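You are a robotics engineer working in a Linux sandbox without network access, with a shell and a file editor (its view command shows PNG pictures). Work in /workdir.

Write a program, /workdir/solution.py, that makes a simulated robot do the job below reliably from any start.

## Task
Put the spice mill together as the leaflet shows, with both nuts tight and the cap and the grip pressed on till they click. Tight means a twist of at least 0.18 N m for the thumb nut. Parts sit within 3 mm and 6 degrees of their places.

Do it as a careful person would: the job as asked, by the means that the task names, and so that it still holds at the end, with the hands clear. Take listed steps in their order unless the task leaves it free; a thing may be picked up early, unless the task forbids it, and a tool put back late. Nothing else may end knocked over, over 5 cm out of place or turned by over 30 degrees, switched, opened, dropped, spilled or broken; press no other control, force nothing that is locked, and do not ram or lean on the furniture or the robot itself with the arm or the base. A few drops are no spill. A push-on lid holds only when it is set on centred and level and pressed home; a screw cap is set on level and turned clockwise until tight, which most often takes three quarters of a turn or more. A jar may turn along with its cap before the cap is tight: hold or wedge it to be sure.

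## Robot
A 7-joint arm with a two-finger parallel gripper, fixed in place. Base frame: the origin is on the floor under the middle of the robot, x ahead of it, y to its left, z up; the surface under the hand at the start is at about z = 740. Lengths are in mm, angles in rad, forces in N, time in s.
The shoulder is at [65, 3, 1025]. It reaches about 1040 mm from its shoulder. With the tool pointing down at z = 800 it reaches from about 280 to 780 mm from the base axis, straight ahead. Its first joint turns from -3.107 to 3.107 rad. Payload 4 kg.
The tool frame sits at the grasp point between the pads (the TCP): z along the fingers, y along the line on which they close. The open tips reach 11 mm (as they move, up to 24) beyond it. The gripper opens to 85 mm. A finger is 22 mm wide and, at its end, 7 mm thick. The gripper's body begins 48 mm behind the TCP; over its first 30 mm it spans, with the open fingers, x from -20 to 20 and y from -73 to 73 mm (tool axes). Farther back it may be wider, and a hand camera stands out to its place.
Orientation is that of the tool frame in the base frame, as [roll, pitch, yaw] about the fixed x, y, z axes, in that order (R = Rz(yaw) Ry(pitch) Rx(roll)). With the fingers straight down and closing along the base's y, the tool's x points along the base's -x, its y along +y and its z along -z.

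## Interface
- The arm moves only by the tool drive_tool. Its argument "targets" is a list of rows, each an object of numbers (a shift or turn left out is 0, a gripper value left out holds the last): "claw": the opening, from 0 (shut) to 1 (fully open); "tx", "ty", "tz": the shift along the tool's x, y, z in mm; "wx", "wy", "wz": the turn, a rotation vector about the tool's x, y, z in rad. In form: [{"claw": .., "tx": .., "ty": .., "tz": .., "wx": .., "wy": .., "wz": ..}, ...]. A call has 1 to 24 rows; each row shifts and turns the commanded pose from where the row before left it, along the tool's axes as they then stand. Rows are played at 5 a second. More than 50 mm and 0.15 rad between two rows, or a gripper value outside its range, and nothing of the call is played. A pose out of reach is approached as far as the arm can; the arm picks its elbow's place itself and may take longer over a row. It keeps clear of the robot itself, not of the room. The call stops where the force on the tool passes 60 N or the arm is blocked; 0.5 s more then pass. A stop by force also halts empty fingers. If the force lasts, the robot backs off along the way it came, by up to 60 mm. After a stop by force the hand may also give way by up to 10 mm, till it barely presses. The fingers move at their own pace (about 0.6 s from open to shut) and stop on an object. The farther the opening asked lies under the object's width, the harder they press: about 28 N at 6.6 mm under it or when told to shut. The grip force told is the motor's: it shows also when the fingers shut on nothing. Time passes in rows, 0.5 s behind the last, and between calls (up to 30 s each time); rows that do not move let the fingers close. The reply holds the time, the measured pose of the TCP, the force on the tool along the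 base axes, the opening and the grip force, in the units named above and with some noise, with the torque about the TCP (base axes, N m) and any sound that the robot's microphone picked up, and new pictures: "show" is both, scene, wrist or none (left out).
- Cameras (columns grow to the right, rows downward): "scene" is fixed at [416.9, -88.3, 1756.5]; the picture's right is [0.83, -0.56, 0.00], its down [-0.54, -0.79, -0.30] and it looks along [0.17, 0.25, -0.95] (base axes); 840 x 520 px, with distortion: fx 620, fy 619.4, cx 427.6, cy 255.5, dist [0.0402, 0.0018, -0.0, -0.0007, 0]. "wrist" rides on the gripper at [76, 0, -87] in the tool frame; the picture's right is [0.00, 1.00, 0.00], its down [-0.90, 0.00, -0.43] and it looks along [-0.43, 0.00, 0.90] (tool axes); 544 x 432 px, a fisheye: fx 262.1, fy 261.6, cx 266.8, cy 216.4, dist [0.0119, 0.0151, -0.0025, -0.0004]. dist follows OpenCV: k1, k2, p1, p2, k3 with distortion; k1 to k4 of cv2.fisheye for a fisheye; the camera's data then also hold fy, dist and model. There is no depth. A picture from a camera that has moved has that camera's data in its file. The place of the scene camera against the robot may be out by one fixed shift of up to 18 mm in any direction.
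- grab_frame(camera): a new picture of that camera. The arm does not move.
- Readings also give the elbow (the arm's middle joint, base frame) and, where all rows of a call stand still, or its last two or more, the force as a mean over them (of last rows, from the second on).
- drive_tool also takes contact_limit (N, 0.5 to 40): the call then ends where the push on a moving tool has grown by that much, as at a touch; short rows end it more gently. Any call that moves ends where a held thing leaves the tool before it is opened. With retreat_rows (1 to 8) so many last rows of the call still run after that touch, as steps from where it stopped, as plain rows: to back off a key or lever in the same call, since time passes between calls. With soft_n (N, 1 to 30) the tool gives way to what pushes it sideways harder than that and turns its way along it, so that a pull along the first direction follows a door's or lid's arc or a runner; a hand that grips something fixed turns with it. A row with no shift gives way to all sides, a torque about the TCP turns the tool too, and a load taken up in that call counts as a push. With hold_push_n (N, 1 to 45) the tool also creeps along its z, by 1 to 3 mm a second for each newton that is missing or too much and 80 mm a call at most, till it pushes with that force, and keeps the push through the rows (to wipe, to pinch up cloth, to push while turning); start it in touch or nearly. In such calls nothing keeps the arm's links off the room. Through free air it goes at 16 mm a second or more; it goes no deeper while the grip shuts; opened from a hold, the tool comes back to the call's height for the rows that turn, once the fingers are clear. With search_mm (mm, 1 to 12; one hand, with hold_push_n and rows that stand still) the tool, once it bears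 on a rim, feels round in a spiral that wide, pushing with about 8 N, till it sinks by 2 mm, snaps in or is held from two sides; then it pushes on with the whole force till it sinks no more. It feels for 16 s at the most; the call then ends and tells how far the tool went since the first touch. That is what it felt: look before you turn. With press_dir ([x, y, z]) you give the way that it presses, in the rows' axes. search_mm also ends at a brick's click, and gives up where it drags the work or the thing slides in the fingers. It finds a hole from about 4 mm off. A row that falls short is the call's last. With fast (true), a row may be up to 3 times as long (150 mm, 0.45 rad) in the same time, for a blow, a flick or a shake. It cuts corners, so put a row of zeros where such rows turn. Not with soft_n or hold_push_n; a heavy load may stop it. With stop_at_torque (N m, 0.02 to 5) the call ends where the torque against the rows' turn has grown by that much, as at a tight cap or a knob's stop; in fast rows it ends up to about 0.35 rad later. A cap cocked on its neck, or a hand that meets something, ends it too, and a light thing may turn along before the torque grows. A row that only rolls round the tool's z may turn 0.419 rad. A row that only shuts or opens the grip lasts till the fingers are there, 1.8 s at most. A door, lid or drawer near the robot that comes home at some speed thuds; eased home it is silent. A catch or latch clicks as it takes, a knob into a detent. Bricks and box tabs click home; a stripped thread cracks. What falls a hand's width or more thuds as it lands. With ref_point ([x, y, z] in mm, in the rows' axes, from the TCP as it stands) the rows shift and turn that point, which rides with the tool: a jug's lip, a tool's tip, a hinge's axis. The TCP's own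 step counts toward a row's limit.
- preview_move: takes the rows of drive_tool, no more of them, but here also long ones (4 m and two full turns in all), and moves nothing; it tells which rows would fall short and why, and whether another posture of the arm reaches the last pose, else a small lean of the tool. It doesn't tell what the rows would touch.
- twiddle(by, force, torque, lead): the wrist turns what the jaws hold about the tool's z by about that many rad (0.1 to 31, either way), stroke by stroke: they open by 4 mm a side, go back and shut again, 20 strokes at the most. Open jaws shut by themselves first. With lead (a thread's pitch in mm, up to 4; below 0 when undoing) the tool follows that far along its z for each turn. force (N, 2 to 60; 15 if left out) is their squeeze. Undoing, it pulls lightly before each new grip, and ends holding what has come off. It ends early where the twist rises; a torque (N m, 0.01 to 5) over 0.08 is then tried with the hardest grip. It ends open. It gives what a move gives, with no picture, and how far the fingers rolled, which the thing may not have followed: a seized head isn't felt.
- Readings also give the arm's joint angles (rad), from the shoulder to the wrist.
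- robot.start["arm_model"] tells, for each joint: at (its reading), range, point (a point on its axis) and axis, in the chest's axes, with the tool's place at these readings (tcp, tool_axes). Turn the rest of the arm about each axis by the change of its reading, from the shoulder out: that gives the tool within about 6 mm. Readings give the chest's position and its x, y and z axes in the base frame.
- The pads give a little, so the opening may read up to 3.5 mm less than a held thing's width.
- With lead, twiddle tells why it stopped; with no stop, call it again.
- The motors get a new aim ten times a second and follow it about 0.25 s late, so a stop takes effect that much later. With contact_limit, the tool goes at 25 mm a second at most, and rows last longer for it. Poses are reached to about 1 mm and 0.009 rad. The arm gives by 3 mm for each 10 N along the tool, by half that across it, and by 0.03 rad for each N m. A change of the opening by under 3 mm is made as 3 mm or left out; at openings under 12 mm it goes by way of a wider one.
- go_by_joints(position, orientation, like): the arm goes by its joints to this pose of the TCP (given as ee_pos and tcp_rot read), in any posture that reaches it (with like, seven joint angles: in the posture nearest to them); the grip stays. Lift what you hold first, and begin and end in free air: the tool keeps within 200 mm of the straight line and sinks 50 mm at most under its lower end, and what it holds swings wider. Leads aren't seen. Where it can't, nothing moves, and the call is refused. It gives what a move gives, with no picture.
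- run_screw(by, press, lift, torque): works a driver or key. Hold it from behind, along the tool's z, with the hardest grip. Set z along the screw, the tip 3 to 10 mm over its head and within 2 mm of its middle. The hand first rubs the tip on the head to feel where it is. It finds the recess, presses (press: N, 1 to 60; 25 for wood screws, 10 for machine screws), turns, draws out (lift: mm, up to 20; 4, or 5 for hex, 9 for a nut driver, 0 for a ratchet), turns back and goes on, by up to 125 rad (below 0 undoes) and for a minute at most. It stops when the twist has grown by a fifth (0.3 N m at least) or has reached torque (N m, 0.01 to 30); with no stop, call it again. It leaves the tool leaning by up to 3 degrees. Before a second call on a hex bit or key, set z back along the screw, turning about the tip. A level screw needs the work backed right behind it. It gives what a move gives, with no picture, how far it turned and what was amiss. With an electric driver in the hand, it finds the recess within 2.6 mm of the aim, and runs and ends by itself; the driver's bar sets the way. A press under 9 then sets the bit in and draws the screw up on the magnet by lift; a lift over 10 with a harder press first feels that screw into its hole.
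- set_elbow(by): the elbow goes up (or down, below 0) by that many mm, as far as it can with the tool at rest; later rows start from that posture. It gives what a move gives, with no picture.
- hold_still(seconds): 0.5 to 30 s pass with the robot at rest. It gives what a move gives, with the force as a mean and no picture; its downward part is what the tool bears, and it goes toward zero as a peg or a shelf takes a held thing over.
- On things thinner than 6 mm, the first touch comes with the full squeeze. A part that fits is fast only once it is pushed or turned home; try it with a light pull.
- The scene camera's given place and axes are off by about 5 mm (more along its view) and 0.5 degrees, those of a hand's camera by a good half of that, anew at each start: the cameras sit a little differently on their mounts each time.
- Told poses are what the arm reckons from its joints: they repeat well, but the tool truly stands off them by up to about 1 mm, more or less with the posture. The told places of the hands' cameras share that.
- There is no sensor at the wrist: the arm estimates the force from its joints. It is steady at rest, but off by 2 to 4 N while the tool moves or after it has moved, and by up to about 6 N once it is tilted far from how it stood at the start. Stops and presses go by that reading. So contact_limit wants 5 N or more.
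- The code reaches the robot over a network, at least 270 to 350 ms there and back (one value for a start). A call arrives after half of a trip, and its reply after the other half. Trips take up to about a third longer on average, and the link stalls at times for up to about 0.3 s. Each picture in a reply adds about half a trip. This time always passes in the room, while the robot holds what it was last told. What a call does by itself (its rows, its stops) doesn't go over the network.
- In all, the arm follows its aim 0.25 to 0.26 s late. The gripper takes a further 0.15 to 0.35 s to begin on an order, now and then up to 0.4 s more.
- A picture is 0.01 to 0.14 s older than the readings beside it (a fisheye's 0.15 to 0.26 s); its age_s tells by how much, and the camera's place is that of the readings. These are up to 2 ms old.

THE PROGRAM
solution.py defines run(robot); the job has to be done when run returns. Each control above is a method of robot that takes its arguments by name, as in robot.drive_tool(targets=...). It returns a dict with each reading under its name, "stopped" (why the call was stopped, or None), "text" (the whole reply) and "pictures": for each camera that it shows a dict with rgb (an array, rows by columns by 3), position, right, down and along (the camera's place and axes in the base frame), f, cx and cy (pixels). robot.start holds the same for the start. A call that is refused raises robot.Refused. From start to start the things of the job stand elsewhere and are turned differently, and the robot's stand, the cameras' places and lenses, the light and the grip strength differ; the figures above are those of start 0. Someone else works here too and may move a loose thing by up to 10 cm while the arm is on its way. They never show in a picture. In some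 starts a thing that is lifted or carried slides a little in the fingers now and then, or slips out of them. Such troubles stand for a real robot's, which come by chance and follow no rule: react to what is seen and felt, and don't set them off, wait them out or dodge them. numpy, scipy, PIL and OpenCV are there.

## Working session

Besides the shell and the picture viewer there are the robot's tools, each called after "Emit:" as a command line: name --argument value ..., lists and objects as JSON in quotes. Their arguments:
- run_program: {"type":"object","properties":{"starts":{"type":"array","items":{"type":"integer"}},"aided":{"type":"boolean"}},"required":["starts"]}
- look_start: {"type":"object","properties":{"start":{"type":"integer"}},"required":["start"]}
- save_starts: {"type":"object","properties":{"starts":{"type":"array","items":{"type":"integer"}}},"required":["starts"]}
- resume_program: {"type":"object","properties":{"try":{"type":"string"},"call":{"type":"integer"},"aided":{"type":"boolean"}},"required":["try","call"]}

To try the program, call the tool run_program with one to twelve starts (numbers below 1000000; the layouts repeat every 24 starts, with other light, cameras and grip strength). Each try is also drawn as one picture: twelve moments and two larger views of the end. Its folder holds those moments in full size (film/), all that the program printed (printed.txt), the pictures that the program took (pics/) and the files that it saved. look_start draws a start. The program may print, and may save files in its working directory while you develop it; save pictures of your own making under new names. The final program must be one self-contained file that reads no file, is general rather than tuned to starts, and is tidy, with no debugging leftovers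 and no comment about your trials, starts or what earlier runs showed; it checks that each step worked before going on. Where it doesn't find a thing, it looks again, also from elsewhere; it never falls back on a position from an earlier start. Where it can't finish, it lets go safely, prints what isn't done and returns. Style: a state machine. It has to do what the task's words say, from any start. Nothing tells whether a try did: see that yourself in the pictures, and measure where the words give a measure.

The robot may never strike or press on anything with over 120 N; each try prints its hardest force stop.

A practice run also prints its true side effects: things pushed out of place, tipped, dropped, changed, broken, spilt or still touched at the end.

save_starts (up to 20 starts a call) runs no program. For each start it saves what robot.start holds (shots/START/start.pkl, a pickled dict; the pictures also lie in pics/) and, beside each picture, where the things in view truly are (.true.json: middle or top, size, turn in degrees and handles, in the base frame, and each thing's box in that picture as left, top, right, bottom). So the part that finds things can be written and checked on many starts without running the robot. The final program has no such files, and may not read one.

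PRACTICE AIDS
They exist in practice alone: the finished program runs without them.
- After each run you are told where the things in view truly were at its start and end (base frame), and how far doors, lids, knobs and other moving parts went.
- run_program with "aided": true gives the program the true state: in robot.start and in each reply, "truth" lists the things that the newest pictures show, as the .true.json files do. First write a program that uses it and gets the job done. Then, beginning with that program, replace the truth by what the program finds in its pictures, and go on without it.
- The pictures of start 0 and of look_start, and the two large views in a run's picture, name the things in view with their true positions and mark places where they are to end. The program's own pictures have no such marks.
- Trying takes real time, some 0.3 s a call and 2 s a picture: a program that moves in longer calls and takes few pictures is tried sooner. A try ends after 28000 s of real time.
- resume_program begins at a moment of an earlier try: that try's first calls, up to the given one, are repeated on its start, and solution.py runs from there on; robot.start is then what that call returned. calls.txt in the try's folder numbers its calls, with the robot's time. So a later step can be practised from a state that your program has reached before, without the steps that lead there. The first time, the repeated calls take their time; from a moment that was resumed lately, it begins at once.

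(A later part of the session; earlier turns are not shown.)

```bash
cd /workdir/dev && cat arm.py bench.py devtail.py mk.py tr.sh
```

```text
# ---------------------------------------------------------------- the arm

WRIST, FOREARM, UPPER_ARM = 309.5, 314.4, 420.8
LONGEST_SPAN = 720.0
LENS, SIGHT = np.array([76.0, 0.0, -87.0]), np.array([-0.43, 0.0, 0.90])
STILL = {'tx': 0.0}


class Setback(Exception):
    """A step did not go as it should."""


class Arm:
    """Drives the tool and keeps the pose that it was last told to take.

    An orientation is told as a lean away from straight down and a roll, which is 0 with the camera on the far side.
    """

    def __init__(self, robot):
        start = robot.start
        self.robot, self.reading, self.mount = robot, start, Pose()
        self.aim = self.pose
        first, second = start['arm_model']['point'][:2]
        self.shoulder = Pose(start['chest position'], np.transpose(start['chest axes']))([*first[:2], second[2]])

    @property
    def pose(self):
        return Pose(self.reading['ee_pos'], Rotation.from_euler('xyz', self.reading['tcp_rot']).as_matrix())

    @property
    def opening(self):
        return int(np.clip(round(self.reading['opening']), 0, 85))

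    def azimuth(self, p):
        return heading(p - self.shoulder)

    def lean_and_roll(self, pose):
        lean = turn_of(swing(-UP, pose.R[:, 2]))
        return lean, wrap(heading(turn(-lean) @ pose.R[:, 0]) - self.azimuth(pose.p))

    def posed(self, p, lean, roll):
        return Pose(p, turn(lean) @ turn(UP * (self.azimuth(p) + roll)) @ np.diag([1.0, -1.0, -1.0]))

    def wrist(self, pose):
        return pose.p - WRIST * pose.R[:, 2] - self.shoulder

    def reaches(self, pose):
        """Whether the arm can take a pose with its elbow up and its wrist joints clear of their stops."""
        wrist = self.wrist(pose)
        span = np.linalg.norm(wrist)
        if not 255 < span <= LONGEST_SPAN or abs(self.lean_and_roll(pose)[1]) > 2.4:
            return False
        side = level(heading(wrist) + math.pi / 2)
        bend = math.acos((span ** 2 + FOREARM ** 2 - UPPER_ARM ** 2) / (2 * span * FOREARM))
        forearm = turn(side * bend) @ wrist / span
        hinge = np.cross(forearm, pose.R[:, 2])
        x, y, _ = (hinge * np.sign(hinge @ side) + 0.3 * side) @ pose.R
        return abs(math.atan2(x, -y)) < 2.5 and angle_between(forearm, pose.R[:, 2]) < 1.85

    def drawn_in(self, pose):
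        """The pose, brought towards the shoulder's axis as far as it is out of reach."""
        wrist = self.wrist(pose)
        excess = math.hypot(*wrist[:2]) - math.sqrt(LONGEST_SPAN ** 2 - wrist[2] ** 2)
        return pose.shifted(-level(heading(wrist)) * max(excess, 0.0))

    def path(self, poses, step=45.0):
        """Poses a row apart along straight lines through the given ones, without the first."""
        path = []
        for a, b in zip(poses[:-1], poses[1:]):
            (lean0, roll0), (lean1, roll1) = self.lean_and_roll(a), self.lean_and_roll(b)
            for n in itertools.count(max(1, math.ceil(np.linalg.norm(b.p - a.p) / step))):
                leg = [self.posed(a.p + (b.p - a.p) * f, lean0 + (lean1 - lean0) * f, roll0 + (roll1 - roll0) * f)
                       for f in np.linspace(0, 1, n + 1)]
                if all(np.linalg.norm(turn_of(u.R.T @ v.R)) < 0.14 for u, v in zip(leg[:-1], leg[1:])):
                    break
            path += leg[1:]
        return path

    def follow(self, path, opening=None, still=0, show=None, **options):
        """Play a path; tells why it stopped early, or None."""
        poses = [self.aim] + list(path) + [path[-1] if path else self.aim] * still
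        steps = [a.inv() @ b for a, b in zip(poses[:-1], poses[1:])]
        rows = [dict(zip(('tx', 'ty', 'tz', 'wx', 'wy', 'wz'), np.round(np.r_[s.p, turn_of(s.R)], 6).tolist()))
                for s in steps]
        if opening is not None:
            rows[0]['claw'] = float(np.clip(opening / 85, 0, 1))
        for first in range(0, len(rows), 24):
            last = first + 24 >= len(rows)
            self.reading = self.robot.drive_tool(targets=rows[first:first + 24], **options,
                                                 **({'show': show} if show and last else {}))
            if self.reading['stopped']:
                self.aim = self.pose
                return self.reading['stopped']
        self.aim = poses[-1]
        if not options and np.linalg.norm(self.pose.p - self.aim.p) > 25:
            self.aim = self.pose
            return 'the arm did not get there'
        return None

    def run(self, path, **options):
        """Play a path that nothing should stop."""
        stopped = self.follow(path, **options)
        if stopped:
            raise Setback(stopped)

    def go(self, *poses, step=45.0, **options):
        self.run(self.path([self.aim, *poses], step), **options)

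    def feel(self, pose, force, step=5.0, enough=1.0):
        """Move straight towards a pose until something pushes back with `force`; tells how far short it ends.

        The force reading is noisy, so a touch more than `enough` short counts only if a second try gets no further.
        """
        way, short = unit(pose.p - self.aim.p), math.inf
        while True:
            path = self.path([self.aim, pose], step)
            leg, before = path[:23], short
            stopped = self.follow(leg, still=1, contact_limit=force)
            if stopped and 'as much as was asked' not in stopped:
                raise Setback(stopped)
            short = (pose.p - self.pose.p) @ way
            touch = Pose(pose.p - way * short, min(leg, key=lambda p: np.linalg.norm(p.p - self.pose.p)).R)
            if stopped:
                self.aim = touch
            elif (self.aim.p - touch.p) @ way > 1.5 and np.dot(self.reading['ft_force'], way) < -4:
                self.go(touch)
            elif len(leg) == len(path):
                return short
            if short <= enough or before - short < 1.0:
                return short

    def approach(self, pose, way, legs, force=9.0):
        """Feel along a direction towards a pose, taking out the arm's following error at each of the given
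        distances before it; tells whether the way was free."""
        for left in legs:
            stop = pose.shifted(-way * left)
            short = self.feel(stop, force, 6.0 if left > 4 else 3.0)
            trace('leg', left, self.pose.p - stop.p, self.reading['ft_force'])
            if short > 3:
                return False
            if not self.reading['stopped']:
                self.aim = self.aim.shifted(self.pose.p - stop.p)
        return True

    def grip(self, opening):
        self.reading = self.robot.drive_tool(targets=[{'claw': float(np.clip(opening / 85, 0, 1))}])

    def call(self, control, **arguments):
        """Use a control that moves the tool in its own way."""
        self.reading = getattr(self.robot, control)(**arguments)
        self.aim = self.pose
        return self.reading['text']

    def view(self):
        """The wrist camera's picture from where the tool stands."""
        if 'wrist' not in self.reading.get('pictures', {}):
            self.run([], still=2, show='wrist')
        view = View(self.reading['pictures']['wrist'], self.mount)
        view.tool, view.hand = self.pose, hand_shape(self.opening)
        return view

    def viewpoint(self, target, distance, lean, roll):
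        """The tool's pose that has the camera's axis run through a target at the given distance."""
        R = self.posed(target, lean, roll).R
        return Pose(target - R @ (LENS + distance * SIGHT), R)


# ---------------------------------------------------------------- the table

TABLE = 740.0


class Bench:
    """What is known to stand on the table: the trays, the loose parts, and the mill from its body up."""

    def __init__(self):
        self.trays, self.loose, self.mill = {}, [], []

    def things(self, but=None):
        return [t for t in self.loose + self.mill if t is not but]

    def points(self, but=None):
        rims = [t.pose(t.shape.edge_points) for t in self.trays.values()]
        return np.vstack(rims + [t.points for t in self.things(but)])

    @property
    def frame(self):
        """Midway between the trays, with x pointing away from the robot."""
        a, b = (t.pose.p for t in self.trays.values())
        ahead = np.cross(a - b, UP)
        return upright([*(a + b)[:2] / 2, TABLE], heading(ahead * (ahead @ a)))

    def floor_at(self, P):
        P = np.asarray(P, float)[..., :2]
        on_tray = [np.all(abs((P - t.pose.p[:2]) @ t.pose.R[:2, :2]) < t.shape.hi[:2], axis=-1)
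                   for t in self.trays.values()]
        return TABLE + TRAY_FLOOR * np.any(on_tray, axis=0)

    def covers(self, P):
        """Whether points lie over the part of the table that is worked on, in front of the leaflet."""
        if len(self.trays) < 2:
            return (P[..., 0] > 0) & (np.linalg.norm(P[..., :2], axis=-1) > 350)
        x, y, _ = np.moveaxis(self.frame.inv()(P), -1, 0)
        return (x > -420) & (x < 150) & (abs(y) < 620)

    def grid(self, centre, radius, size):
        steps = spread(-radius, radius, size)
        P = np.array([[centre[0] + x, centre[1] + y, 0] for x in steps for y in steps if math.hypot(x, y) < radius])
        P[:, 2] = self.floor_at(P)
        return P[self.covers(P)]

    def room(self, bulk, pose, points):
        """How far a bulk at a pose stays from the points, the table and the leaflet, up to 20 mm."""
        corners = pose(bulk.corners)
        x, _, z = self.frame.inv()(corners).T
        return min(bulk.gap(pose.inv()(points)), (corners[:, 2] - self.floor_at(corners)).min(),
                   (160 + 0.6 * z - x).min())

    def search(self, view, kind, ways, centre, radius):
        """The best fit in a picture of a kind of thing that rests near a centre and is not known yet, or None."""
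        shape, others = SHAPES[kind], self.things()
        size = 80 if np.ptp([shape.lo, shape.hi], axis=0)[:2].max() > 90 else 40
        paint = 'brown' if kind == 'body' else collections.Counter(shape.skin_paints).most_common(1)[0][0]
        probes = np.array([[x, y, shape.middle[2]] for x in spread(-0.6, 0.6, 0.05) * size
                           for y in spread(-0.6, 0.6, 0.05) * size])
        cells = self.grid(centre, radius, size)
        cells = [cell for cell in cells[view.shows(cells)]
                 if (1.2 * size) ** 2 * sample(view.paints[paint], view.pixels(cell + probes)).mean()
                 > min(0.1 * shape.radius ** 2, 0.3 * size ** 2)]
        fits = []
        for R in ways:
            seeds = [t for cell in cells for t in headings(view, resting(kind, R, cell, cell[2]))]
            rough = (t for _, t in sorted((slide(view, t, 0.6 * size) for t in seeds), key=lambda s: -s[0]))
            rough = (t for t in rough if self.covers(t.middle) and share_shown(view, t, others) > 0.4)
            seeds = [resting(kind, t.pose.R, t.middle, self.floor_at(t.middle)) for t in itertools.islice(rough, 40)]
            fits += [t for t in spot(view, seeds, 8, others, keep=4) if not any(t.overlaps(o) for o in others)]
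        for thing in fits:
            thing.match *= ramp(share_shown(view, thing, others), 0.3, 0.7) * paint_match(view, thing, others)
        return likeliest(view, fits, others)


# ---------------------------------------------------------------- grasps

# Where the pads meet a part: the point midway between them, the width there, half the height that they can
# touch, how far below the point the tips go, the direction in which they close (None: any across its axis)
# and how far out of level that may be.
Hold = collections.namedtuple('Hold', 'point width band depth across banks', defaults=(None, (0.0,)))
X, Y = np.eye(3)[:2]
BANKS = (0.0, -0.1, 0.1, -0.2, 0.2, -0.3, 0.3)
LEANS = (0.0, *(s * a for a in (0.08, 0.15, 0.22, 0.3, 0.4, 0.55, 0.7, 0.85, 1.0) for s in (-1, 1)))
HOLDS = {
    'body': [Hold((0, 0, 54), 58, 14, 14, Y)],
    'drawer': [Hold((0, -41.5, 19.8), 17.5, 5, 15, X)],
    'deck': [Hold((x, 0, 6), 64, 6, 4.6, X) for x in (-49.9, 49.9)],
    'ring': [Hold((0, 0, 15), 54, 5, 3.6)],
    'spindle': [Hold((0, 0, 66), 9.8, 12, 11)],
    'hopper': [Hold((0, 0, 35), 57.9, 9, 13)],
    'nut': [Hold((0, 0, 9.5), 25.3, 5, 7)],
    'cover': [Hold((0, 0, 4), 58, 4, 2.6)],
    'collar': [Hold((0, 0, 4.85), 23.8, 4.85, 3.45)],
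    'arm': [Hold((0, 0, 4.85), 21.8, 4.85, 3.45, Y), Hold((36, 0, 4.45), 11.5, 4.45, 3, Y, BANKS)],
    'cap': [Hold((0, 0, 6.5), 17.9, 6.5, 4.5)],
    'grip': [Hold((0, 0, 23.6), 28, 6, 14)],
}
TIP_ROOM = 1.4

# A grasp: the tool's pose, the part's pose in the tool once the fingers have closed, and the hold.
Grasp = collections.namedtuple('Grasp', 'tool held hold')
Plan = collections.namedtuple('Plan', 'grasp opening goal')


def backed_off(tool, by):
    return tool.shifted(-by * tool.R[:, 2])


def alike(kind, pose):
    """The poses in which a part looks the same as in this one."""
    repeats = REPEATS.get(kind, 24)
    return [pose @ upright((0, 0, 0), 2 * math.pi * k / repeats) for k in range(repeats)]


def grasps(part, hold, floor):
    """The ways to close the fingers on a part's hold with their tips above the floor and the part's own foot."""
    point, axis, tip = part.pose(hold.point), part.pose.R[:, 2], tip_reach(hold.width)
    if hold.across is not None:
        closings = [side * part.pose.R @ hold.across for side in (-1, 1)]
    elif abs(axis[2]) > 0.8:
        closings = [part.pose.R @ level(a) for a in np.arange(24) * math.pi / 12]
    else:
        closings = [side * unit(np.cross(UP, axis)) for side in (-1, 1)]
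    corners = np.array([[x, y, tip] for x in (-11, 11) for y in (-hold.width / 2 - 3, hold.width / 2 + 3)])
    band = point + np.outer(spread(-hold.band, hold.band, 0.5), axis)
    for y, lean, bank in itertools.product([y for y in closings if abs(y[2]) < 0.4], LEANS, hold.banks):
        z = turn(y * lean) @ unit(y * y[2] - UP)
        square = Pose(point + z * (hold.depth - tip), np.array([np.cross(y, z), y, z]).T)
        if z @ axis < -0.3:
            sunk = -hold.depth - ((square(corners) - point) @ axis).min() - 3 * (axis[2] < 0.8)
            square = square.shifted(axis * max(sunk, 0))
        tool = square.turned(square.R[:, 0] * bank, point)
        rise = UP * max(floor + TIP_ROOM - tool(corners)[:, 2].min(), 0)
        square, tool = square.shifted(rise), tool.shifted(rise)
        x, _, depth = square.inv()(band).T
        if np.count_nonzero((abs(x) < 10) & (depth < tip - 0.7)) >= 6:
            yield Grasp(tool, square.inv() @ part.pose, hold), abs(lean) + 1.5 * abs(bank)


def plan_move(arm, bench, part, goals, steepest, holds):
    """The handiest grasp by which a part can be set at one of the goals, with the tool leaning `steepest` at most."""
    others = bench.points(but=part)
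    everything = np.vstack([others, part.points])
    present_roll = arm.lean_and_roll(arm.aim)[1]

    def fits(tool):
        return all(arm.reaches(pose) for pose in (tool, backed_off(tool, 55), tool.shifted(UP * 20)))

    def crowding(room):
        return 0.03 * max(12 - room, 0) if room > 0.8 else math.inf

    def room_for(tool, opening, points):
        hand = hand_shape(round(opening))
        return min(hand.gap(tool.inv()(points)), bench.room(hand, tool, points[:0]) * 8)

    def best_goal(grasp, opening):
        options = []
        for goal in goals:
            tool = goal @ grasp.held.inv()
            lean, roll = arm.lean_and_roll(tool)
            if np.linalg.norm(lean) <= steepest and abs(tool.R[2, 1]) < 0.06 and fits(tool):
                room = min(room_for(tool, o, others) for o in (grasp.hold.width, opening))
                options.append((crowding(room) + 0.12 * abs(roll) + 0.3 * np.linalg.norm(lean), goal))
        return min(options, key=lambda o: o[0], default=(math.inf, None))

    queue = []
    for hold in holds:
        for grasp, awkwardness in grasps(part, hold, bench.floor_at(part.pose(hold.point))):
            roll = arm.lean_and_roll(grasp.tool)[1]
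            queue.append((awkwardness + 0.1 * abs(roll) + 0.02 * abs(roll - present_roll), len(queue), grasp, None))
    heapq.heapify(queue)
    while queue:
        cost, index, grasp, opening = heapq.heappop(queue)
        if opening:
            price, goal = best_goal(grasp, opening)
            if price < math.inf:
                return Plan(grasp, opening, goal)
        elif fits(grasp.tool):
            closed = room_for(grasp.tool, grasp.hold.width, others)
            price, opening = min((crowding(min(closed, room_for(grasp.tool, o, everything))) + extra, o)
                                 for o, extra in ((grasp.hold.width + 18, 0), (grasp.hold.width + 9, 0.05)))
            if price < math.inf:
                heapq.heappush(queue, (cost + price, index, grasp, opening))
    return None


import pickle, base64, time as _time, copyreg
np.set_printoptions(precision=2, suppress=True, linewidth=200)
_LOG = []; _N = [0]; _JOB = [None]
def _fmt(a):
    if isinstance(a, (float, np.floating)): return '%.2f' % a
    if isinstance(a, (list, tuple)): return '(' + ', '.join(_fmt(x) for x in a) + ')'
    if isinstance(a, str): return ' | '.join(l for l in a.split('\n') if not l.startswith(('chest', 'elbow', 'joints allow', 'tcp_rot', 'time_s', 'joint an')))
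    return str(a)
def _enc(o):
    if isinstance(o, Thing): return ('T', o.kind, o.pose.p, o.pose.R, o.match)
    if isinstance(o, Pose): return ('P', o.p, o.R)
    if isinstance(o, State): return ('S', o.name)
    if isinstance(o, Step): return ('St', STEPS.index(o))
    if isinstance(o, (Plan, Grasp, Hold)): return ('N', type(o).__name__, [_enc(x) for x in o])
    if isinstance(o, list): return ('L', [_enc(x) for x in o if not isinstance(x, View)])
    if isinstance(o, collections.Counter): return ('C', [(_enc(k), v) for k, v in o.items()])
    if isinstance(o, dict): return ('D', {k: _enc(v) for k, v in o.items()})
    return ('V', o)
def _dec(e):
    t = e[0]
    if t == 'T': return Thing(e[1], Pose(e[2], e[3]), e[4])
    if t == 'P': return Pose(e[1], e[2])
    if t == 'S': return State[e[1]]
    if t == 'St': return STEPS[e[1]]
    if t == 'N': return globals()[e[1]](*[_dec(x) for x in e[2]])
    if t == 'L': return [_dec(x) for x in e[1]]
    if t == 'C': return collections.Counter({_dec(k): v for k, v in e[1]})
    if t == 'D': return {k: _dec(v) for k, v in e[1].items()}
    return e[1]
_STATES = {}
def trace(*a):
    if isinstance(a[0], Job):
        j = _JOB[0] = a[0]
        _STATES[_N[0], j.state.name] = _enc(dict(job={k: v for k, v in vars(j).items() if k not in ('robot', 'arm', 'bench')}, bench=vars(j.bench),
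                                   arm={k: v for k, v in vars(j.arm).items() if k not in ('robot', 'reading')}))
        a = ('== %s %s t=%.0f cpu=%.0f' % (j.state.name, j.step.name, j.arm.reading['time_s'], _time.process_time()),)
    with open('trace.txt', 'a') as f: f.write('[%d] ' % _N[0] + ' '.join(_fmt(x) for x in a) + '\n')
class _Spy:
    def __init__(s, r): s.r = r; s.start = r.start; s.Refused = r.Refused; s.shots = {}; s.truth = {}
    def __getattr__(s, name):
        def f(**k):
            if AIDED and name == 'drive_tool' and 0: k.setdefault('show', 'wrist')
            _N[0] += 1
            r = getattr(s.r, name)(**k)
            if 'wrist' in r.get('pictures', {}): s.shots[_N[0]] = (r['ee_pos'], r['tcp_rot'], r['opening'], r['pictures']['wrist']['position'])
            if 'truth' in r and r.get('pictures'): s.truth[_N[0]] = r['truth']
            if r.get('stopped') and 'as much as was asked' not in r['stopped']: trace('stopped:', name, r['stopped'])
            if 'sound' in r['text'] or 'click' in r['text'] or 'thud' in r['text']: trace('sound:', [l for l in r['text'].split('\n') if 'sound' in l or 'click' in l or 'thud' in l])
            return r
        return f
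AIDED = False
def run(robot):
    spy = _Spy(robot)
    try:
        if RESUME:
            n, e = pickle.loads(base64.b64decode(RESUME)); st = _dec(e); _N[0] = n
            spy.start = dict(robot.start); spy.start['arm_model'] = {'point': [[60, 0, 0], [60, 0, 0]]}
            job = Job(spy); vars(job).update(st['job']); vars(job.bench).update(st['bench']); vars(job.arm).update(st['arm'])
        else:
            job = Job(spy)
        job.run()
    finally:
        pickle.dump((_STATES, spy.shots, spy.truth), open('states.pkl', 'wb'))
import sys,pickle,base64,glob,re
src=''.join(open(f).read() for f in ('geo0.py','parts.py','sight.py','arm.py','bench.py','job.py'))
if sys.argv[1:2]==['final']:
    src=''.join(l for l in src.splitlines(True) if not l.lstrip().startswith('trace('))
else:
    res=''
    if len(sys.argv)>2:
        S=pickle.load(open(glob.glob('../runs/%s*/states.pkl'%sys.argv[1])[0],'rb'))[0]
        keys=[k for k in S if k[0]==int(sys.argv[2]) and (len(sys.argv)<4 or k[1]==sys.argv[3])]; print(keys)
        res=base64.b64encode(pickle.dumps((keys[0][0],S[keys[0]]))).decode()
    src+='\nRESUME=%r\n'%res+open('devtail.py').read()
open('../solution.py','w').write(src)
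#!/bin/bash
# tr.sh run [from-pattern] : compact trace
f=$(ls -d ../runs/$1* | head -1)/trace.txt
sed -n "/${2:-LOCATE body}/,\$p" $f | grep -v -E "${X:-== (PICK|AIM|INSERT|FASTEN|CHECK|SET_DOWN)}" | sed -E 's/stopped in row [0-9]+: the force on the tool changed by as much as was asked.*/TOUCH/; s/. stopped in row 3: it sank and bears again, or is held from two sides; the commanded pose is now the measured one/SANK/; s/the tool went since the first touch://; s/  +/ /g; s/\[ /[/g' | cut -c1-${W:-260}
```

```bash
cd /workdir/dev && sed -n 310,332p job.py; cat parts.py; ls ../runs | tail -8
```

```text
                fits += filter(None, [bench.search(view, part.kind, rests(part.kind), part.middle, 45)])
            found = likeliest(view, fits, bench.things())
            if 0.6 < found.pose.tilt < 2.5:
                found = fit([view], found, (20, 20, 0.8, 0.1, 0.1, 0.5), bench.things())
            elif part.kind == 'spindle' and not self.setbacks[self.step]:
                found.pose = upright(found.pose.p, bench.trays['teal tray'].pose.yaw)
            trace('close', found.middle, found.middle - part.middle, math.degrees(found.pose.yaw), math.degrees(found.pose.tilt), found.match)
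            if found.match < SURE:
                print(f'{self.step.name}: it is not where it was, looking for it')
                self.setbacks[self.step] += 0.5
                return State.SURVEY
            bench.loose.insert(0, found)
            if np.linalg.norm(found.middle - part.middle) < 6 and abs(found.pose.tilt - part.pose.tilt) < 0.5:
                self.part = found
                return State.PICK
            part = found
        raise Setback('it does not stay in one place')

    def pick(self):
        arm, bench, part = self.arm, self.bench, self.part
        self.plan, self.staging = self.choose_plan(part)
        if self.plan is None:
            raise Setback('there is no way to take it')


# ---------------------------------------------------------------- the things

STUD = 68.0
CRANK = 75.0
TRAY_FLOOR = 4.6


def both_ends(make):
    return [make(-STUD), make(STUD)]


def tray(paint):
    return Shape([slab(238.5, 268.5, 0, 12, paint), slab(230, 260, TRAY_FLOOR, 12)], gap=5)


SHAPES = {
    'body': Shape([slab(189.4, 109.2, 1.5, 13.5, 'black'), slab(163.8, 57.9, 13.5, 69.7, 'brown'),
                   slab(60.3, 40, 49.7, 69.7), Box((-52.25, 52.25), (-29, 23), (13.5, 49.7)),
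                   Box((-34, 34), (-29.5, -28.9), (53.5, 65.5), 'brass'),
                   *both_ends(lambda x: rod(2.9, 69.7, 103.3, 'steel', x)), *both_ends(lambda x: rod(5, 0, 1.5, 'black', x)),
                   slab(60.3, 13.8, 53, 58.3, 'steel'), rod(9, 58.3, 67.6, 'steel'), rod(5.1, 58.3, 67.6)], gap=2.5),
    'drawer': Shape([slab(101.6, 50.3, 0, 34, 'wood'), slab(92.3, 41, 4, 34),
                     Lathe([(3, 0), (3, 8.9), (8.75, 8.9), (8.75, 18.4)], 'brass', (0, -25.15, 19.8), (0, -1, 0))]),
    'deck': Shape([slab(164.2, 58.2, 0, 11.9, 'wood'), rod(20.9, 0, 11.9),
                   *both_ends(lambda x: rod(8.8, 11.9, 21.7, 'brass', x)),
                   *both_ends(lambda x: rod(3.55, 0, 21.7, None, x))]),
    'ring': Shape([Lathe([(20, 0), (20, 10), (27, 10), (27, 20)], 'white'), rod(16.1, 0, 20)], gap=1.5),
    'spindle': Shape([rod(4.5, 0, 13.7, 'steel'), Lathe([(12.6, 13.7), (12.6, 21.7), (6.9, 36.2)], 'white'),
                      rod(4.9, 36.2, 100, 'steel'), slab(7.2, 7.2, 100, 109, 'steel'),
                      Lathe([(2.85, 109), (2.85, 117), (1.6, 120)], 'steel')], gap=1.5),
    'hopper': Shape([slab(161.7, 24.1, 0, 3.7, 'brass'),
                     Lathe([(26.9, 0), (26.9, 3.7), (20.7, 3.7), (28.95, 26.6), (28.95, 44)], 'brass'),
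                     Lathe([(17.7, 0), (26.2, 26.6), (26.2, 44)]), *both_ends(lambda x: rod(3.65, 0, 3.7, None, x)),
                     slab(53, 4.8, 35, 40.5, 'brass'), rod(8.6, 32, 40.5, 'brass'), rod(5.5, 32, 40.5)], gap=1.5),
    'nut': Shape([Lathe([(8, 0), (8, 4.5), (12.65, 4.5), (12.65, 14.5)], 'steel'), rod(3.2, 0, 14.5)], gap=1.2),
    'cover': Shape([Lathe([(29, 0), (29, 7.9), (27, 10)], 'brown'), rod(5.45, 0, 10)], gap=1.5),
    'collar': Shape([rod(11.9, 0, 9.7, 'red'), rod(5.6, 0, 9.7)], gap=1.2),
    'arm': Shape([slab(21.8, 21.8, 0, 9.7, 'black'), Box((10.9, CRANK), (-5.75, 5.75), (0, 8.9), 'black'),
                  rod(9.95, 0, 9.7, 'black', CRANK), slab(8.2, 8.2, 0, 9.7),
                  Lathe([(2.9, 9.7), (2.9, 19), (1.75, 22)], 'steel', (CRANK, 0, 0))], gap=1.5),
    'cap': Shape([Lathe([(8.95, 0), (8.95, 12.9), (5, 17)], 'brass'), rod(3.2, 0, 12)], gap=1.0),
    'grip': Shape([Lathe([(10, 0), (10, 12), (14, 18.5), (14, 28.7), (9, 33.7)], 'wood'), rod(3.2, 0, 13)], gap=1.2),
    'teal tray': tray('teal'),
    'blue tray': tray('blue'),
}

# How often a thing repeats in one turn about its upright axis; 0 for a round one.
REPEATS = {'body': 1, 'drawer': 1, 'arm': 1, 'deck': 2, 'hopper': 2, 'spindle': 4, 'teal tray': 2, 'blue tray': 2}

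# The ways in which a thing can rest on a flat top, as turns in degrees about its x and y.
RESTS = {
    'drawer': [(0, 0), (-90, 0), (180, 0)],
    'deck': [(0, 0), (180, 0)],
    'ring': [(0, 0), (180, 0), (0, 90)],
    'spindle': [(0, 0), (0, 95)],
    'hopper': [(0, 0), (180, 0)],
    'nut': [(0, 0), (180, 0), (0, 90)],
    'cover': [(0, 0), (180, 0), (0, 90)],
    'collar': [(0, 0), (0, 90)],
    'arm': [(0, 0), (90, 0), (-90, 0), (180, 9)],
    'cap': [(0, 0), (0, 90), (180, 0)],
    'grip': [(0, 78), (0, 90), (0, 0), (180, 0)],
}


def rests(kind):
    return [turn([0, math.radians(b), 0]) @ turn([math.radians(a), 0, 0]) for a, b in RESTS.get(kind, [(0, 0)])]


class Thing:
    """A shape at a pose, with how well the last picture bore that pose out."""

    def __init__(self, kind, pose, match=0.0):
        self.kind, self.shape, self.pose, self.match = kind, SHAPES[kind], pose, match

    def at(self, pose):
        return Thing(self.kind, pose)

    @property
    def middle(self):
        return self.pose(self.shape.middle)

    def points(self):
        return self.pose(np.vstack([self.shape.edge_points, self.shape.skin_points[::3]]))

    def holds(self, P):
        return self.shape.inside(self.pose.inv()(P))

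    def overlaps(self, other):
        return other.holds(self.pose(self.shape.skin_points - 1.5 * self.shape.skin_normals)).mean() > 0.04


def resting(kind, R, middle, floor):
    """A thing turned by R, its middle over the given spot and its lowest point on the floor."""
    shape = SHAPES[kind]
    p = np.asarray(middle, float)[:2] - (R @ shape.middle)[:2]
    return Thing(kind, Pose([*p, floor - (shape.edge_points @ R[2]).min()], R))


# ---------------------------------------------------------------- the hand's bulk

def tip_reach(opening):
    """How far the fingertips stand beyond the TCP."""
    return math.sqrt(57 ** 2 - (opening / 2 - 5.5) ** 2) - 32.6


@functools.lru_cache(None)
def hand_shape(opening):
    half, tip = opening / 2, tip_reach(opening)
    swung = 0.8 * (1 - opening / 85)
    knuckle = np.array([30.6 + 31.7 * math.cos(swung - 0.12), -83.5 + 31.7 * math.sin(swung - 0.12)])
    halves = [(11, half, half + 7.3, tip - 38, tip), (8, half + 7, half + 14, tip - 38, tip - 6),
              (14, half, half + 17, tip - 52, tip - 38), (14, half + 10, half + 31, tip - 57, tip - 45),
              (20, 0, 38, -80, -48), (40, 0, 44, -145, -78), (47, 0, 47, -350, -145)]
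    for width, a, b in ((19.5, np.array([13.2, -77.5]), np.array([half + 8.3, tip - 52])),
                        (13.5, knuckle, np.array([half + 25.7, tip - 51]))):
        for y, z in np.linspace(a, b, 6):
            halves.append((width, y - 6.5, y + 6.5, z - 6, z + 6))
    lo = [(-w, y, z0) for w, y0, y1, z0, _ in halves for y in (y0, -y1)]
    hi = [(w, y, z1) for w, y0, y1, _, z1 in halves for y in (y1, -y0)]
    return Boxes(lo + [(40, -26, -130), (40, -50, -215)], hi + [(106, 26, -67), (100, 50, -140)])
013_start3
013_start9
014_start0
014_start1
014_start3
014_start5
014_start7
014_start9
```

```bash
cd /workdir/dev && cat sight.py
```

```text
# ---------------------------------------------------------------- pictures

BORDER = 100


def sample(image, uv):
    flat = uv.reshape(-1, 2).astype(np.float32)
    padded = np.resize(flat, (-(-len(flat) // 1024), 1024, 2))
    values = cv2.remap(image, padded, None, cv2.INTER_LINEAR, borderMode=cv2.BORDER_REPLICATE)
    return values.reshape(-1, *image.shape[2:])[:len(flat)].reshape(*uv.shape[:-1], *image.shape[2:])


def ramp(x, zero, one):
    return np.clip((x - zero) / (one - zero), 0, 1)


def paint_maps(rgb):
    """For each paint, how much each pixel looks like it; the grey table sets white."""
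    pixels = rgb[::3, ::3].reshape(-1, 3)
    grey = pixels[(np.ptp(pixels, axis=1) < 0.25 * pixels.mean(1)) & (pixels.mean(1) > 90) & (pixels.max(1) < 250)]
    white = np.median(grey, 0) if len(grey) > 200 else np.full(3, 190.0)
    even = rgb * (white.mean() / white).astype(np.float32) + 8
    red, blue = np.log(even[..., 0] / even[..., 1]), np.log(even[..., 2] / even[..., 1])
    light = (even.max(2) - 8) / max(float(white.mean()), 150.0)
    plain = ramp(abs(red), 0.3, 0.15) * ramp(abs(blue), 0.25, 0.12)
    return {
        'black': ramp(abs(red), 0.35, 0.2) * ramp(abs(blue - 0.05), 0.35, 0.2) * ramp(light, 0.7, 0.45),
        'white': plain * ramp(light, 0.4, 0.7),
        'steel': np.maximum(plain * ramp(light, 0.1, 0.3), 0.4),
        'blue': ramp(red, -0.05, -0.18) * ramp(blue, 0.1, 0.2),
        'teal': ramp(red, -0.12, -0.28) * ramp(abs(blue), 0.22, 0.12),
        'brass': ramp(blue, -0.3, -0.6) * ramp(red, 0.75, 0.5),
        'brown': ramp(red, 0.22, 0.38) * ramp(red, 1.3, 0.9) * ramp(blue, 0.1, -0.1) * ramp(blue, -0.95, -0.7),
        'red': ramp(red, 0.45, 0.8) * ramp(blue, -0.35, -0.2),
        'wood': np.maximum(ramp(red, 0.45, 0.3) * ramp(blue, -0.1, -0.2) * ramp(blue, -0.85, -0.6),
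                           0.7 * ramp(light, 0.55, 0.4) * ramp(blue, -0.3, -0.5)) * ramp(red, -0.03, 0.05),
    }


def edge_maps(rgb):
    """For eight directions, how clear an edge facing that way runs within a pixel of each pixel."""
    gx, gy = (cv2.Sobel(rgb, cv2.CV_32F, *d, scale=1 / 8) for d in ((1, 0), (0, 1)))
    xx, yy, xy = (gx * gx).sum(2), (gy * gy).sum(2), (gx * gy).sum(2)
    facing = 0.5 * np.arctan2(2 * xy, xx - yy)
    slope = np.sqrt(xx + yy)
    rows, columns = np.indices(slope.shape, np.float32)
    beside = [cv2.remap(slope, columns + k * np.cos(facing), rows + k * np.sin(facing), cv2.INTER_LINEAR)
              for k in (-1, 1)]
    clear = ramp(slope / (rgb.mean(2) + 40), 0.025, 0.11) * (slope >= np.maximum(*beside))
    maps = [(clear * np.cos(facing - k * math.pi / 8) ** 12).astype(np.float32) for k in range(8)]
    return np.stack([0.75 * cv2.dilate(m, np.ones((3, 3))) + 0.25 * m for m in maps])


class View:
    """A picture with its camera. `mount` corrects the camera's told place; `hand` is what the hand hides."""

    def __init__(self, picture, mount=None):
        self.told = Pose(picture['position'],
                         square_up(np.array([picture['right'], picture['down'], picture['along']], float).T))
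        self.place = self.told @ (mount or Pose())
        self.focal = np.array([picture['f'], picture.get('fy', picture['f'])])
        self.centre = np.array([picture['cx'], picture['cy']])
        self.dist = np.array(picture['dist'], float)
        self.fisheye = picture['model'] == 'fisheye'
        self.rgb = cv2.GaussianBlur(picture['rgb'].astype(np.float32), (0, 0), 0.6)
        self.tool, self.hand = None, None
        self.levels = {}

    def pixels(self, P):
        x, y, z = np.moveaxis(self.place.inv()(P), -1, 0)
        if self.fisheye:
            r = np.hypot(x, y) + 1e-9
            t = np.arctan2(r, z)
            k, t2 = self.dist, np.minimum(t * t, 2.0)
            gain = t * (1 + t2 * (k[0] + t2 * (k[1] + t2 * (k[2] + t2 * k[3])))) / r
            a, b = x * gain, y * gain
        else:
            k1, k2, p1, p2, k3 = self.dist
            x, y = x / z, y / z
            r2 = x * x + y * y
            gain = 1 + r2 * (k1 + r2 * (k2 + r2 * k3))
            a = x * gain + 2 * p1 * x * y + p2 * (r2 + 2 * x * x)
            b = y * gain + p1 * (r2 + 2 * y * y) + 2 * p2 * x * y
        return np.stack([a, b], -1) * self.focal + self.centre

    def shows(self, P, others=()):
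        """Which points are in the picture and not behind the hand or the other things."""
        uv = self.pixels(P)
        seen = np.all((uv > 5) & (uv < np.array(self.rgb.shape[1::-1]) - 5), axis=1)
        if self.fisheye:
            seen &= np.linalg.norm(uv - self.centre, axis=1) < 265
        hiders = [(t.shape, t.pose, 0.0) for t in others] + ([(self.hand, self.tool, -1.2)] if self.hand else [])
        for bulk, pose, margin in hiders:
            back = pose.inv()
            seen[seen] = ~bulk.hides(back(P[seen]), back(self.place.p), margin)
        return seen

    def across(self, P, T):
        """Pixels of edge points, and the edges' normals in the picture."""
        uv = self.pixels(P)
        along = unit(self.pixels(P + 0.1 * T) - uv)
        return uv, np.stack([-along[:, 1], along[:, 0]], 1)

    def find_edges(self, uv, normal, reach):
        """The offset along each normal to the best edge within reach, and how clear that edge is."""
        step = 0.5
        s = np.arange(-reach - 1, reach + 1.01, step)
        tangent = np.stack([normal[:, 1], -normal[:, 0]], 1)
        line = uv[:, None] + s[:, None] * normal[:, None]
        colour = sum(sample(self.rgb, line + k * tangent[:, None]) for k in (-1, 0, 1)) / 3
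        slope = np.linalg.norm(colour[:, 2:] - colour[:, :-2], axis=2)
        s = s[1:-1]
        clear = slope / (colour[:, 1:-1].mean(2) + 40)
        peak = (slope[:, 1:-1] >= slope[:, :-2]) & (slope[:, 1:-1] > slope[:, 2:])
        merit = peak * np.minimum(clear[:, 1:-1], 0.25) * np.exp(-0.5 * (s[1:-1] / (0.7 * reach)) ** 2)
        rows, best = np.arange(len(uv)), merit.argmax(1) + 1
        a, b, c = (slope[rows, best + k] for k in (-1, 0, 1))
        offset = s[best] + step * np.clip(0.5 * (a - c) / (a - 2 * b + c - 1e-9), -0.5, 0.5)
        return offset, ramp(clear[rows, best], 0.025, 0.125) * (merit.max(1) > 0)

    def paints(self):
        return paint_maps(self.rgb)

    def maps(self, shrink):
        """The eight edge maps and then the paint maps, of the picture made smaller by `shrink`."""
        if shrink not in self.levels:
            def small(image):
                return cv2.resize(image, None, fx=1 / shrink, fy=1 / shrink, interpolation=cv2.INTER_AREA)
            maps = np.concatenate([edge_maps(small(self.rgb)), [small(m) for m in self.paints.values()]])
            self.levels[shrink] = np.pad(maps.astype(np.float32), ((0, 0), (BORDER, BORDER), (BORDER, BORDER)))
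        return self.levels[shrink]

    def scale(self, p):
        """Pixels to the millimetre at a point."""
        return self.focal[0] / np.linalg.norm(p - self.place.p)


# ---------------------------------------------------------------- fitting shapes to pictures

def seen_edges(view, thing, others):
    P, T = thing.shape.edges(thing.pose.inv()(view.place.p))
    seen = view.shows(thing.pose(P), others)
    return P[seen], T[seen]


def share_shown(view, thing, others):
    """How much of a thing the hand, the other things and the picture's frame leave in view."""
    faces = thing.shape.template(thing.pose.inv()(view.place.p))[2]
    return view.shows(thing.pose(faces), others).mean() if len(faces) else 0.0


def misfit(view, pose, P, T, reach):
    """For edge points: their places, pixels moved per millimetre, offsets to the picture's edges, weights."""
    W = pose(P)
    uv, normal = view.across(W, T @ pose.R.T)
    offset, clear = view.find_edges(uv, normal, reach)
    gain = np.stack([np.einsum('ij,ij->i', view.pixels(W + 0.01 * e) - uv, normal) / 0.01 for e in np.eye(3)], 1)
    return W, gain, offset, 0.6 * clear / (1 + (offset / (0.3 * reach)) ** 2) ** 2


def paint_match(view, thing, others):
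    """How well a picture shows a thing's paints where its faces should be, from 0 to 1."""
    F, paints = thing.shape.faces(thing.pose.inv()(view.place.p))
    seen = view.shows(thing.pose(F), others)
    if not seen.any():
        return 0.0
    uv, paints = view.pixels(thing.pose(F[seen])), paints[seen]
    likeness = [sample(view.paints[p], uv[paints == p]) for p in set(paints)]
    worst = min([a.mean() for a in likeness if len(a) >= 4], default=1.0)
    return float(ramp(np.concatenate(likeness).mean(), 0.1, 0.65) * ramp(worst, -0.2, 0.25))


def rate(view, thing, others=()):
    """How well a picture bears out a thing's pose, from 0 to 1, mainly by its edges."""
    P, T = seen_edges(view, thing, others)
    if len(P) < 20:
        return 0.0
    uv, normal = view.across(thing.pose(P), T @ thing.pose.R.T)
    offset, clear = view.find_edges(uv, normal, 2)
    edges = np.mean(np.sqrt(clear) * np.exp(-0.5 * (offset / 0.7) ** 2))
    return float(edges * (0.7 + 0.3 * paint_match(view, thing, others)))


def fit(views, thing, slack, others=(), reaches=(5, 3, 2, 2), axes=np.eye(3), pivot=None, prior=None):
    """Slide a thing onto the pictures' edges.

    `slack` tells how far it may stray from `prior`: three shifts and three turns about `pivot`, along `axes`.
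    """
    prior = prior or thing.pose
    anchor = thing.shape.middle if pivot is None else prior.inv()(pivot)
    basis = np.kron(np.eye(2), axes)
    stiffness = basis @ np.diag(1 / np.square(slack)) @ basis.T
    pose, edges = thing.pose, None
    for k, reach in enumerate(reaches):
        if k % 2 == 0:
            edges = [seen_edges(view, thing.at(pose), others) for view in views]
        for _ in range(2):
            H = stiffness.copy()
            g = -stiffness @ np.r_[pose(anchor) - prior(anchor), turn_of(pose.R @ prior.R.T)]
            for view, (P, T) in zip(views, edges):
                if len(P):
                    W, gain, offset, weight = misfit(view, pose, P, T, reach)
                    J = np.c_[gain, np.cross(W - pose(anchor), gain)]
                    H += J.T @ (J * weight[:, None])
                    g += J.T @ (weight * offset)
            x = np.linalg.solve(H, g)
            pose = pose.turned(x[3:], pose(anchor)).shifted(x[:3])
    found = thing.at(pose)
    found.match = float(np.mean([rate(view, found, others) for view in views]))
    return found


def fit_mount(views, thing, others):
    """Fit the wrist camera's true place on its mount together with a thing that the views show from all sides."""
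    stiffness = 1 / np.square([3, 3, 3, 0.008, 0.008, 0.008, 20, 20, 0.01, 0.0001, 0.0001, 0.5])
    mount, pose = Pose(), thing.pose
    for view in views:
        view.place = view.told
    for reach in (8, 6, 5, 4, 3, 2, 2):
        H = np.diag(stiffness)
        g = -stiffness * np.r_[mount.p, turn_of(mount.R), pose.p - thing.pose.p, turn_of(pose.R @ thing.pose.R.T)]
        for view in views:
            P, T = seen_edges(view, thing.at(pose), others)
            W, gain, offset, weight = misfit(view, pose, P, T, reach)
            own = gain @ view.place.R
            J = np.c_[-own, -np.cross(view.place.inv()(W), own), gain, np.cross(W - pose.p, gain)]
            H += J.T @ (J * weight[:, None]) / 4
            g += J.T @ (weight * offset) / 4
        x = np.linalg.solve(H, g)
        mount, pose = mount @ Pose(x[:3], turn(x[3:6])), pose.turned(x[9:]).shifted(x[6:9])
        for view in views:
            view.place = view.told @ mount
    return mount, Thing(thing.kind, pose, np.mean([rate(view, thing.at(pose), others) for view in views]))


def facing_front(views, body):
    """The body, turned round if its label and its slot show on the other side."""
    marks = {'brass': [(x, -29.5, 59) for x in range(-28, 29, 4)], 'black': [(x, -29, 22) for x in range(-42, 43, 6)]}

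    def evidence(pose):
        total = 0.0
        for view, (paint, points) in itertools.product(views, marks.items()):
            P = pose(points)
            uv = view.pixels(P[view.shows(P) & (unit(P - view.place.p) @ pose.R[:, 1] > 0.2)])
            if len(uv):
                total += np.sum(sample(view.paints[paint], uv) - sample(view.paints['brown'], uv))
        return total

    return Thing('body', max(body.pose, body.pose.turned(UP * math.pi), key=evidence), body.match)


def shrink_for(view, thing):
    return next((s for s in (1, 1.5, 2, 3, 4) if thing.shape.radius * view.scale(thing.middle) / s < 30), 6)


def slide(view, thing, span):
    """Shift a thing by up to `span` over the table to where it suits the picture best: (score, thing)."""
    shrink = shrink_for(view, thing)
    P, T, F, paints = thing.shape.template(thing.pose.inv()(view.place.p))
    uv, normal = view.across(thing.pose(P), T @ thing.pose.R.T)
    layers = np.r_[np.round(np.arctan2(normal[:, 1], normal[:, 0]) * 8 / math.pi).astype(int) % 8,
                   [8 + list(view.paints).index(p) for p in paints]].astype(int)
    weights = np.r_[np.full(len(P), 0.6 / len(P)), np.full(len(F), 0.4 / max(len(F), 1))]
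    uv = np.round((np.vstack([uv, view.pixels(thing.pose(F))]) + 0.5) / shrink - 0.5).astype(int)
    gain = (view.pixels(thing.middle + np.eye(3)[:2]) - view.pixels(thing.middle)).T / shrink
    n = min(int(span * np.abs(gain).max()) + 1, BORDER // 2 - 1)
    windows = np.lib.stride_tricks.sliding_window_view(view.maps(shrink), (2 * n + 1, 2 * n + 1), axis=(1, 2))
    columns, rows = (np.clip(uv[:, k] + BORDER - n, 0, windows.shape[2 - k] - 1) for k in (0, 1))
    score = np.tensordot(weights.astype(np.float32), windows[layers, rows, columns], 1)
    row, column = np.unravel_index(score.argmax(), score.shape)
    shift = np.r_[np.linalg.solve(gain, [column - n, row - n]), 0]
    return float(score.max()), thing.at(thing.pose.shifted(shift))


def headings(view, thing, around=math.pi):
    """The thing turned about the vertical in steps that its template can tell apart."""
    flat = abs(thing.pose.R[2, 2]) > 0.99
    repeats = REPEATS.get(thing.kind, 0) if flat else 1
    if repeats == 0:
        return [thing]
    step = 3.0 * shrink_for(view, thing) / (thing.shape.radius * view.scale(thing.middle))
    limit = min(around, math.pi / repeats)
    return [thing.at(thing.pose.turned(UP * a, thing.middle)) for a in spread(-limit, limit, min(step, 0.25))]


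RESTING = (20, 20, 0.3, 0.001, 0.001, 0.5)


def spot(view, seeds, span, others=(), keep=3):
    """The best fits, best first, of things that rest within `span` of the seeds."""
    scored = sorted((slide(view, seed, span) for seed in seeds), key=lambda s: -s[0])
    chosen = []
    for _, thing in scored:
        if len(chosen) < keep and not any(np.linalg.norm(thing.middle - t.middle) < 0.4 * thing.shape.radius
                                          and np.linalg.norm(turn_of(thing.pose.R @ t.pose.R.T)) < 0.2 for t in chosen):
            chosen.append(thing)
    fits = [fit([view], t, RESTING, others, (2 * shrink_for(view, t) + 1, 3, 2, 2)) for t in chosen]
    best = max(fits, key=lambda t: t.match, default=None)
    if best and 0.25 < best.match < 0.75:
        nudge = 1.8 * shrink_for(view, best) / view.scale(best.middle)
        nudged = [best.at(best.pose.shifted(nudge * level(best.pose.yaw + k * math.pi / 2))) for k in range(4)]
        fits += [fit([view], t, RESTING, others, (4, 2, 2)) for t in nudged]
    return sorted(fits, key=lambda t: -t.match)


def likeliest(view, fits, others):
    """Of fits that rest in different ways, the one that accounts for the most edges; upright is favoured."""
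    def evidence(thing):
        length = len(seen_edges(view, thing, others)[0])
        return (thing.match - 0.25) * length ** 0.75 * (1.25 if thing.pose.tilt < 0.1 else 1.0)

    return max(fits, key=evidence, default=None)


def square_heading(view, centre):
    """How a small level square, seen from straight above, is turned; up to a quarter turn."""
    x, y = np.meshgrid(*[np.arange(-7, 7.1, 0.25)] * 2)
    patch = sample(view.rgb.mean(2), view.pixels(centre + np.stack([x, y, 0 * x], -1)))
    gy, gx = np.gradient(patch)
    weight = np.hypot(gx, gy) * ramp(np.hypot(x, y), 6.0, 4.8)
    return np.angle(np.sum(weight * np.exp(4j * np.arctan2(gy, gx)))) / 4
```

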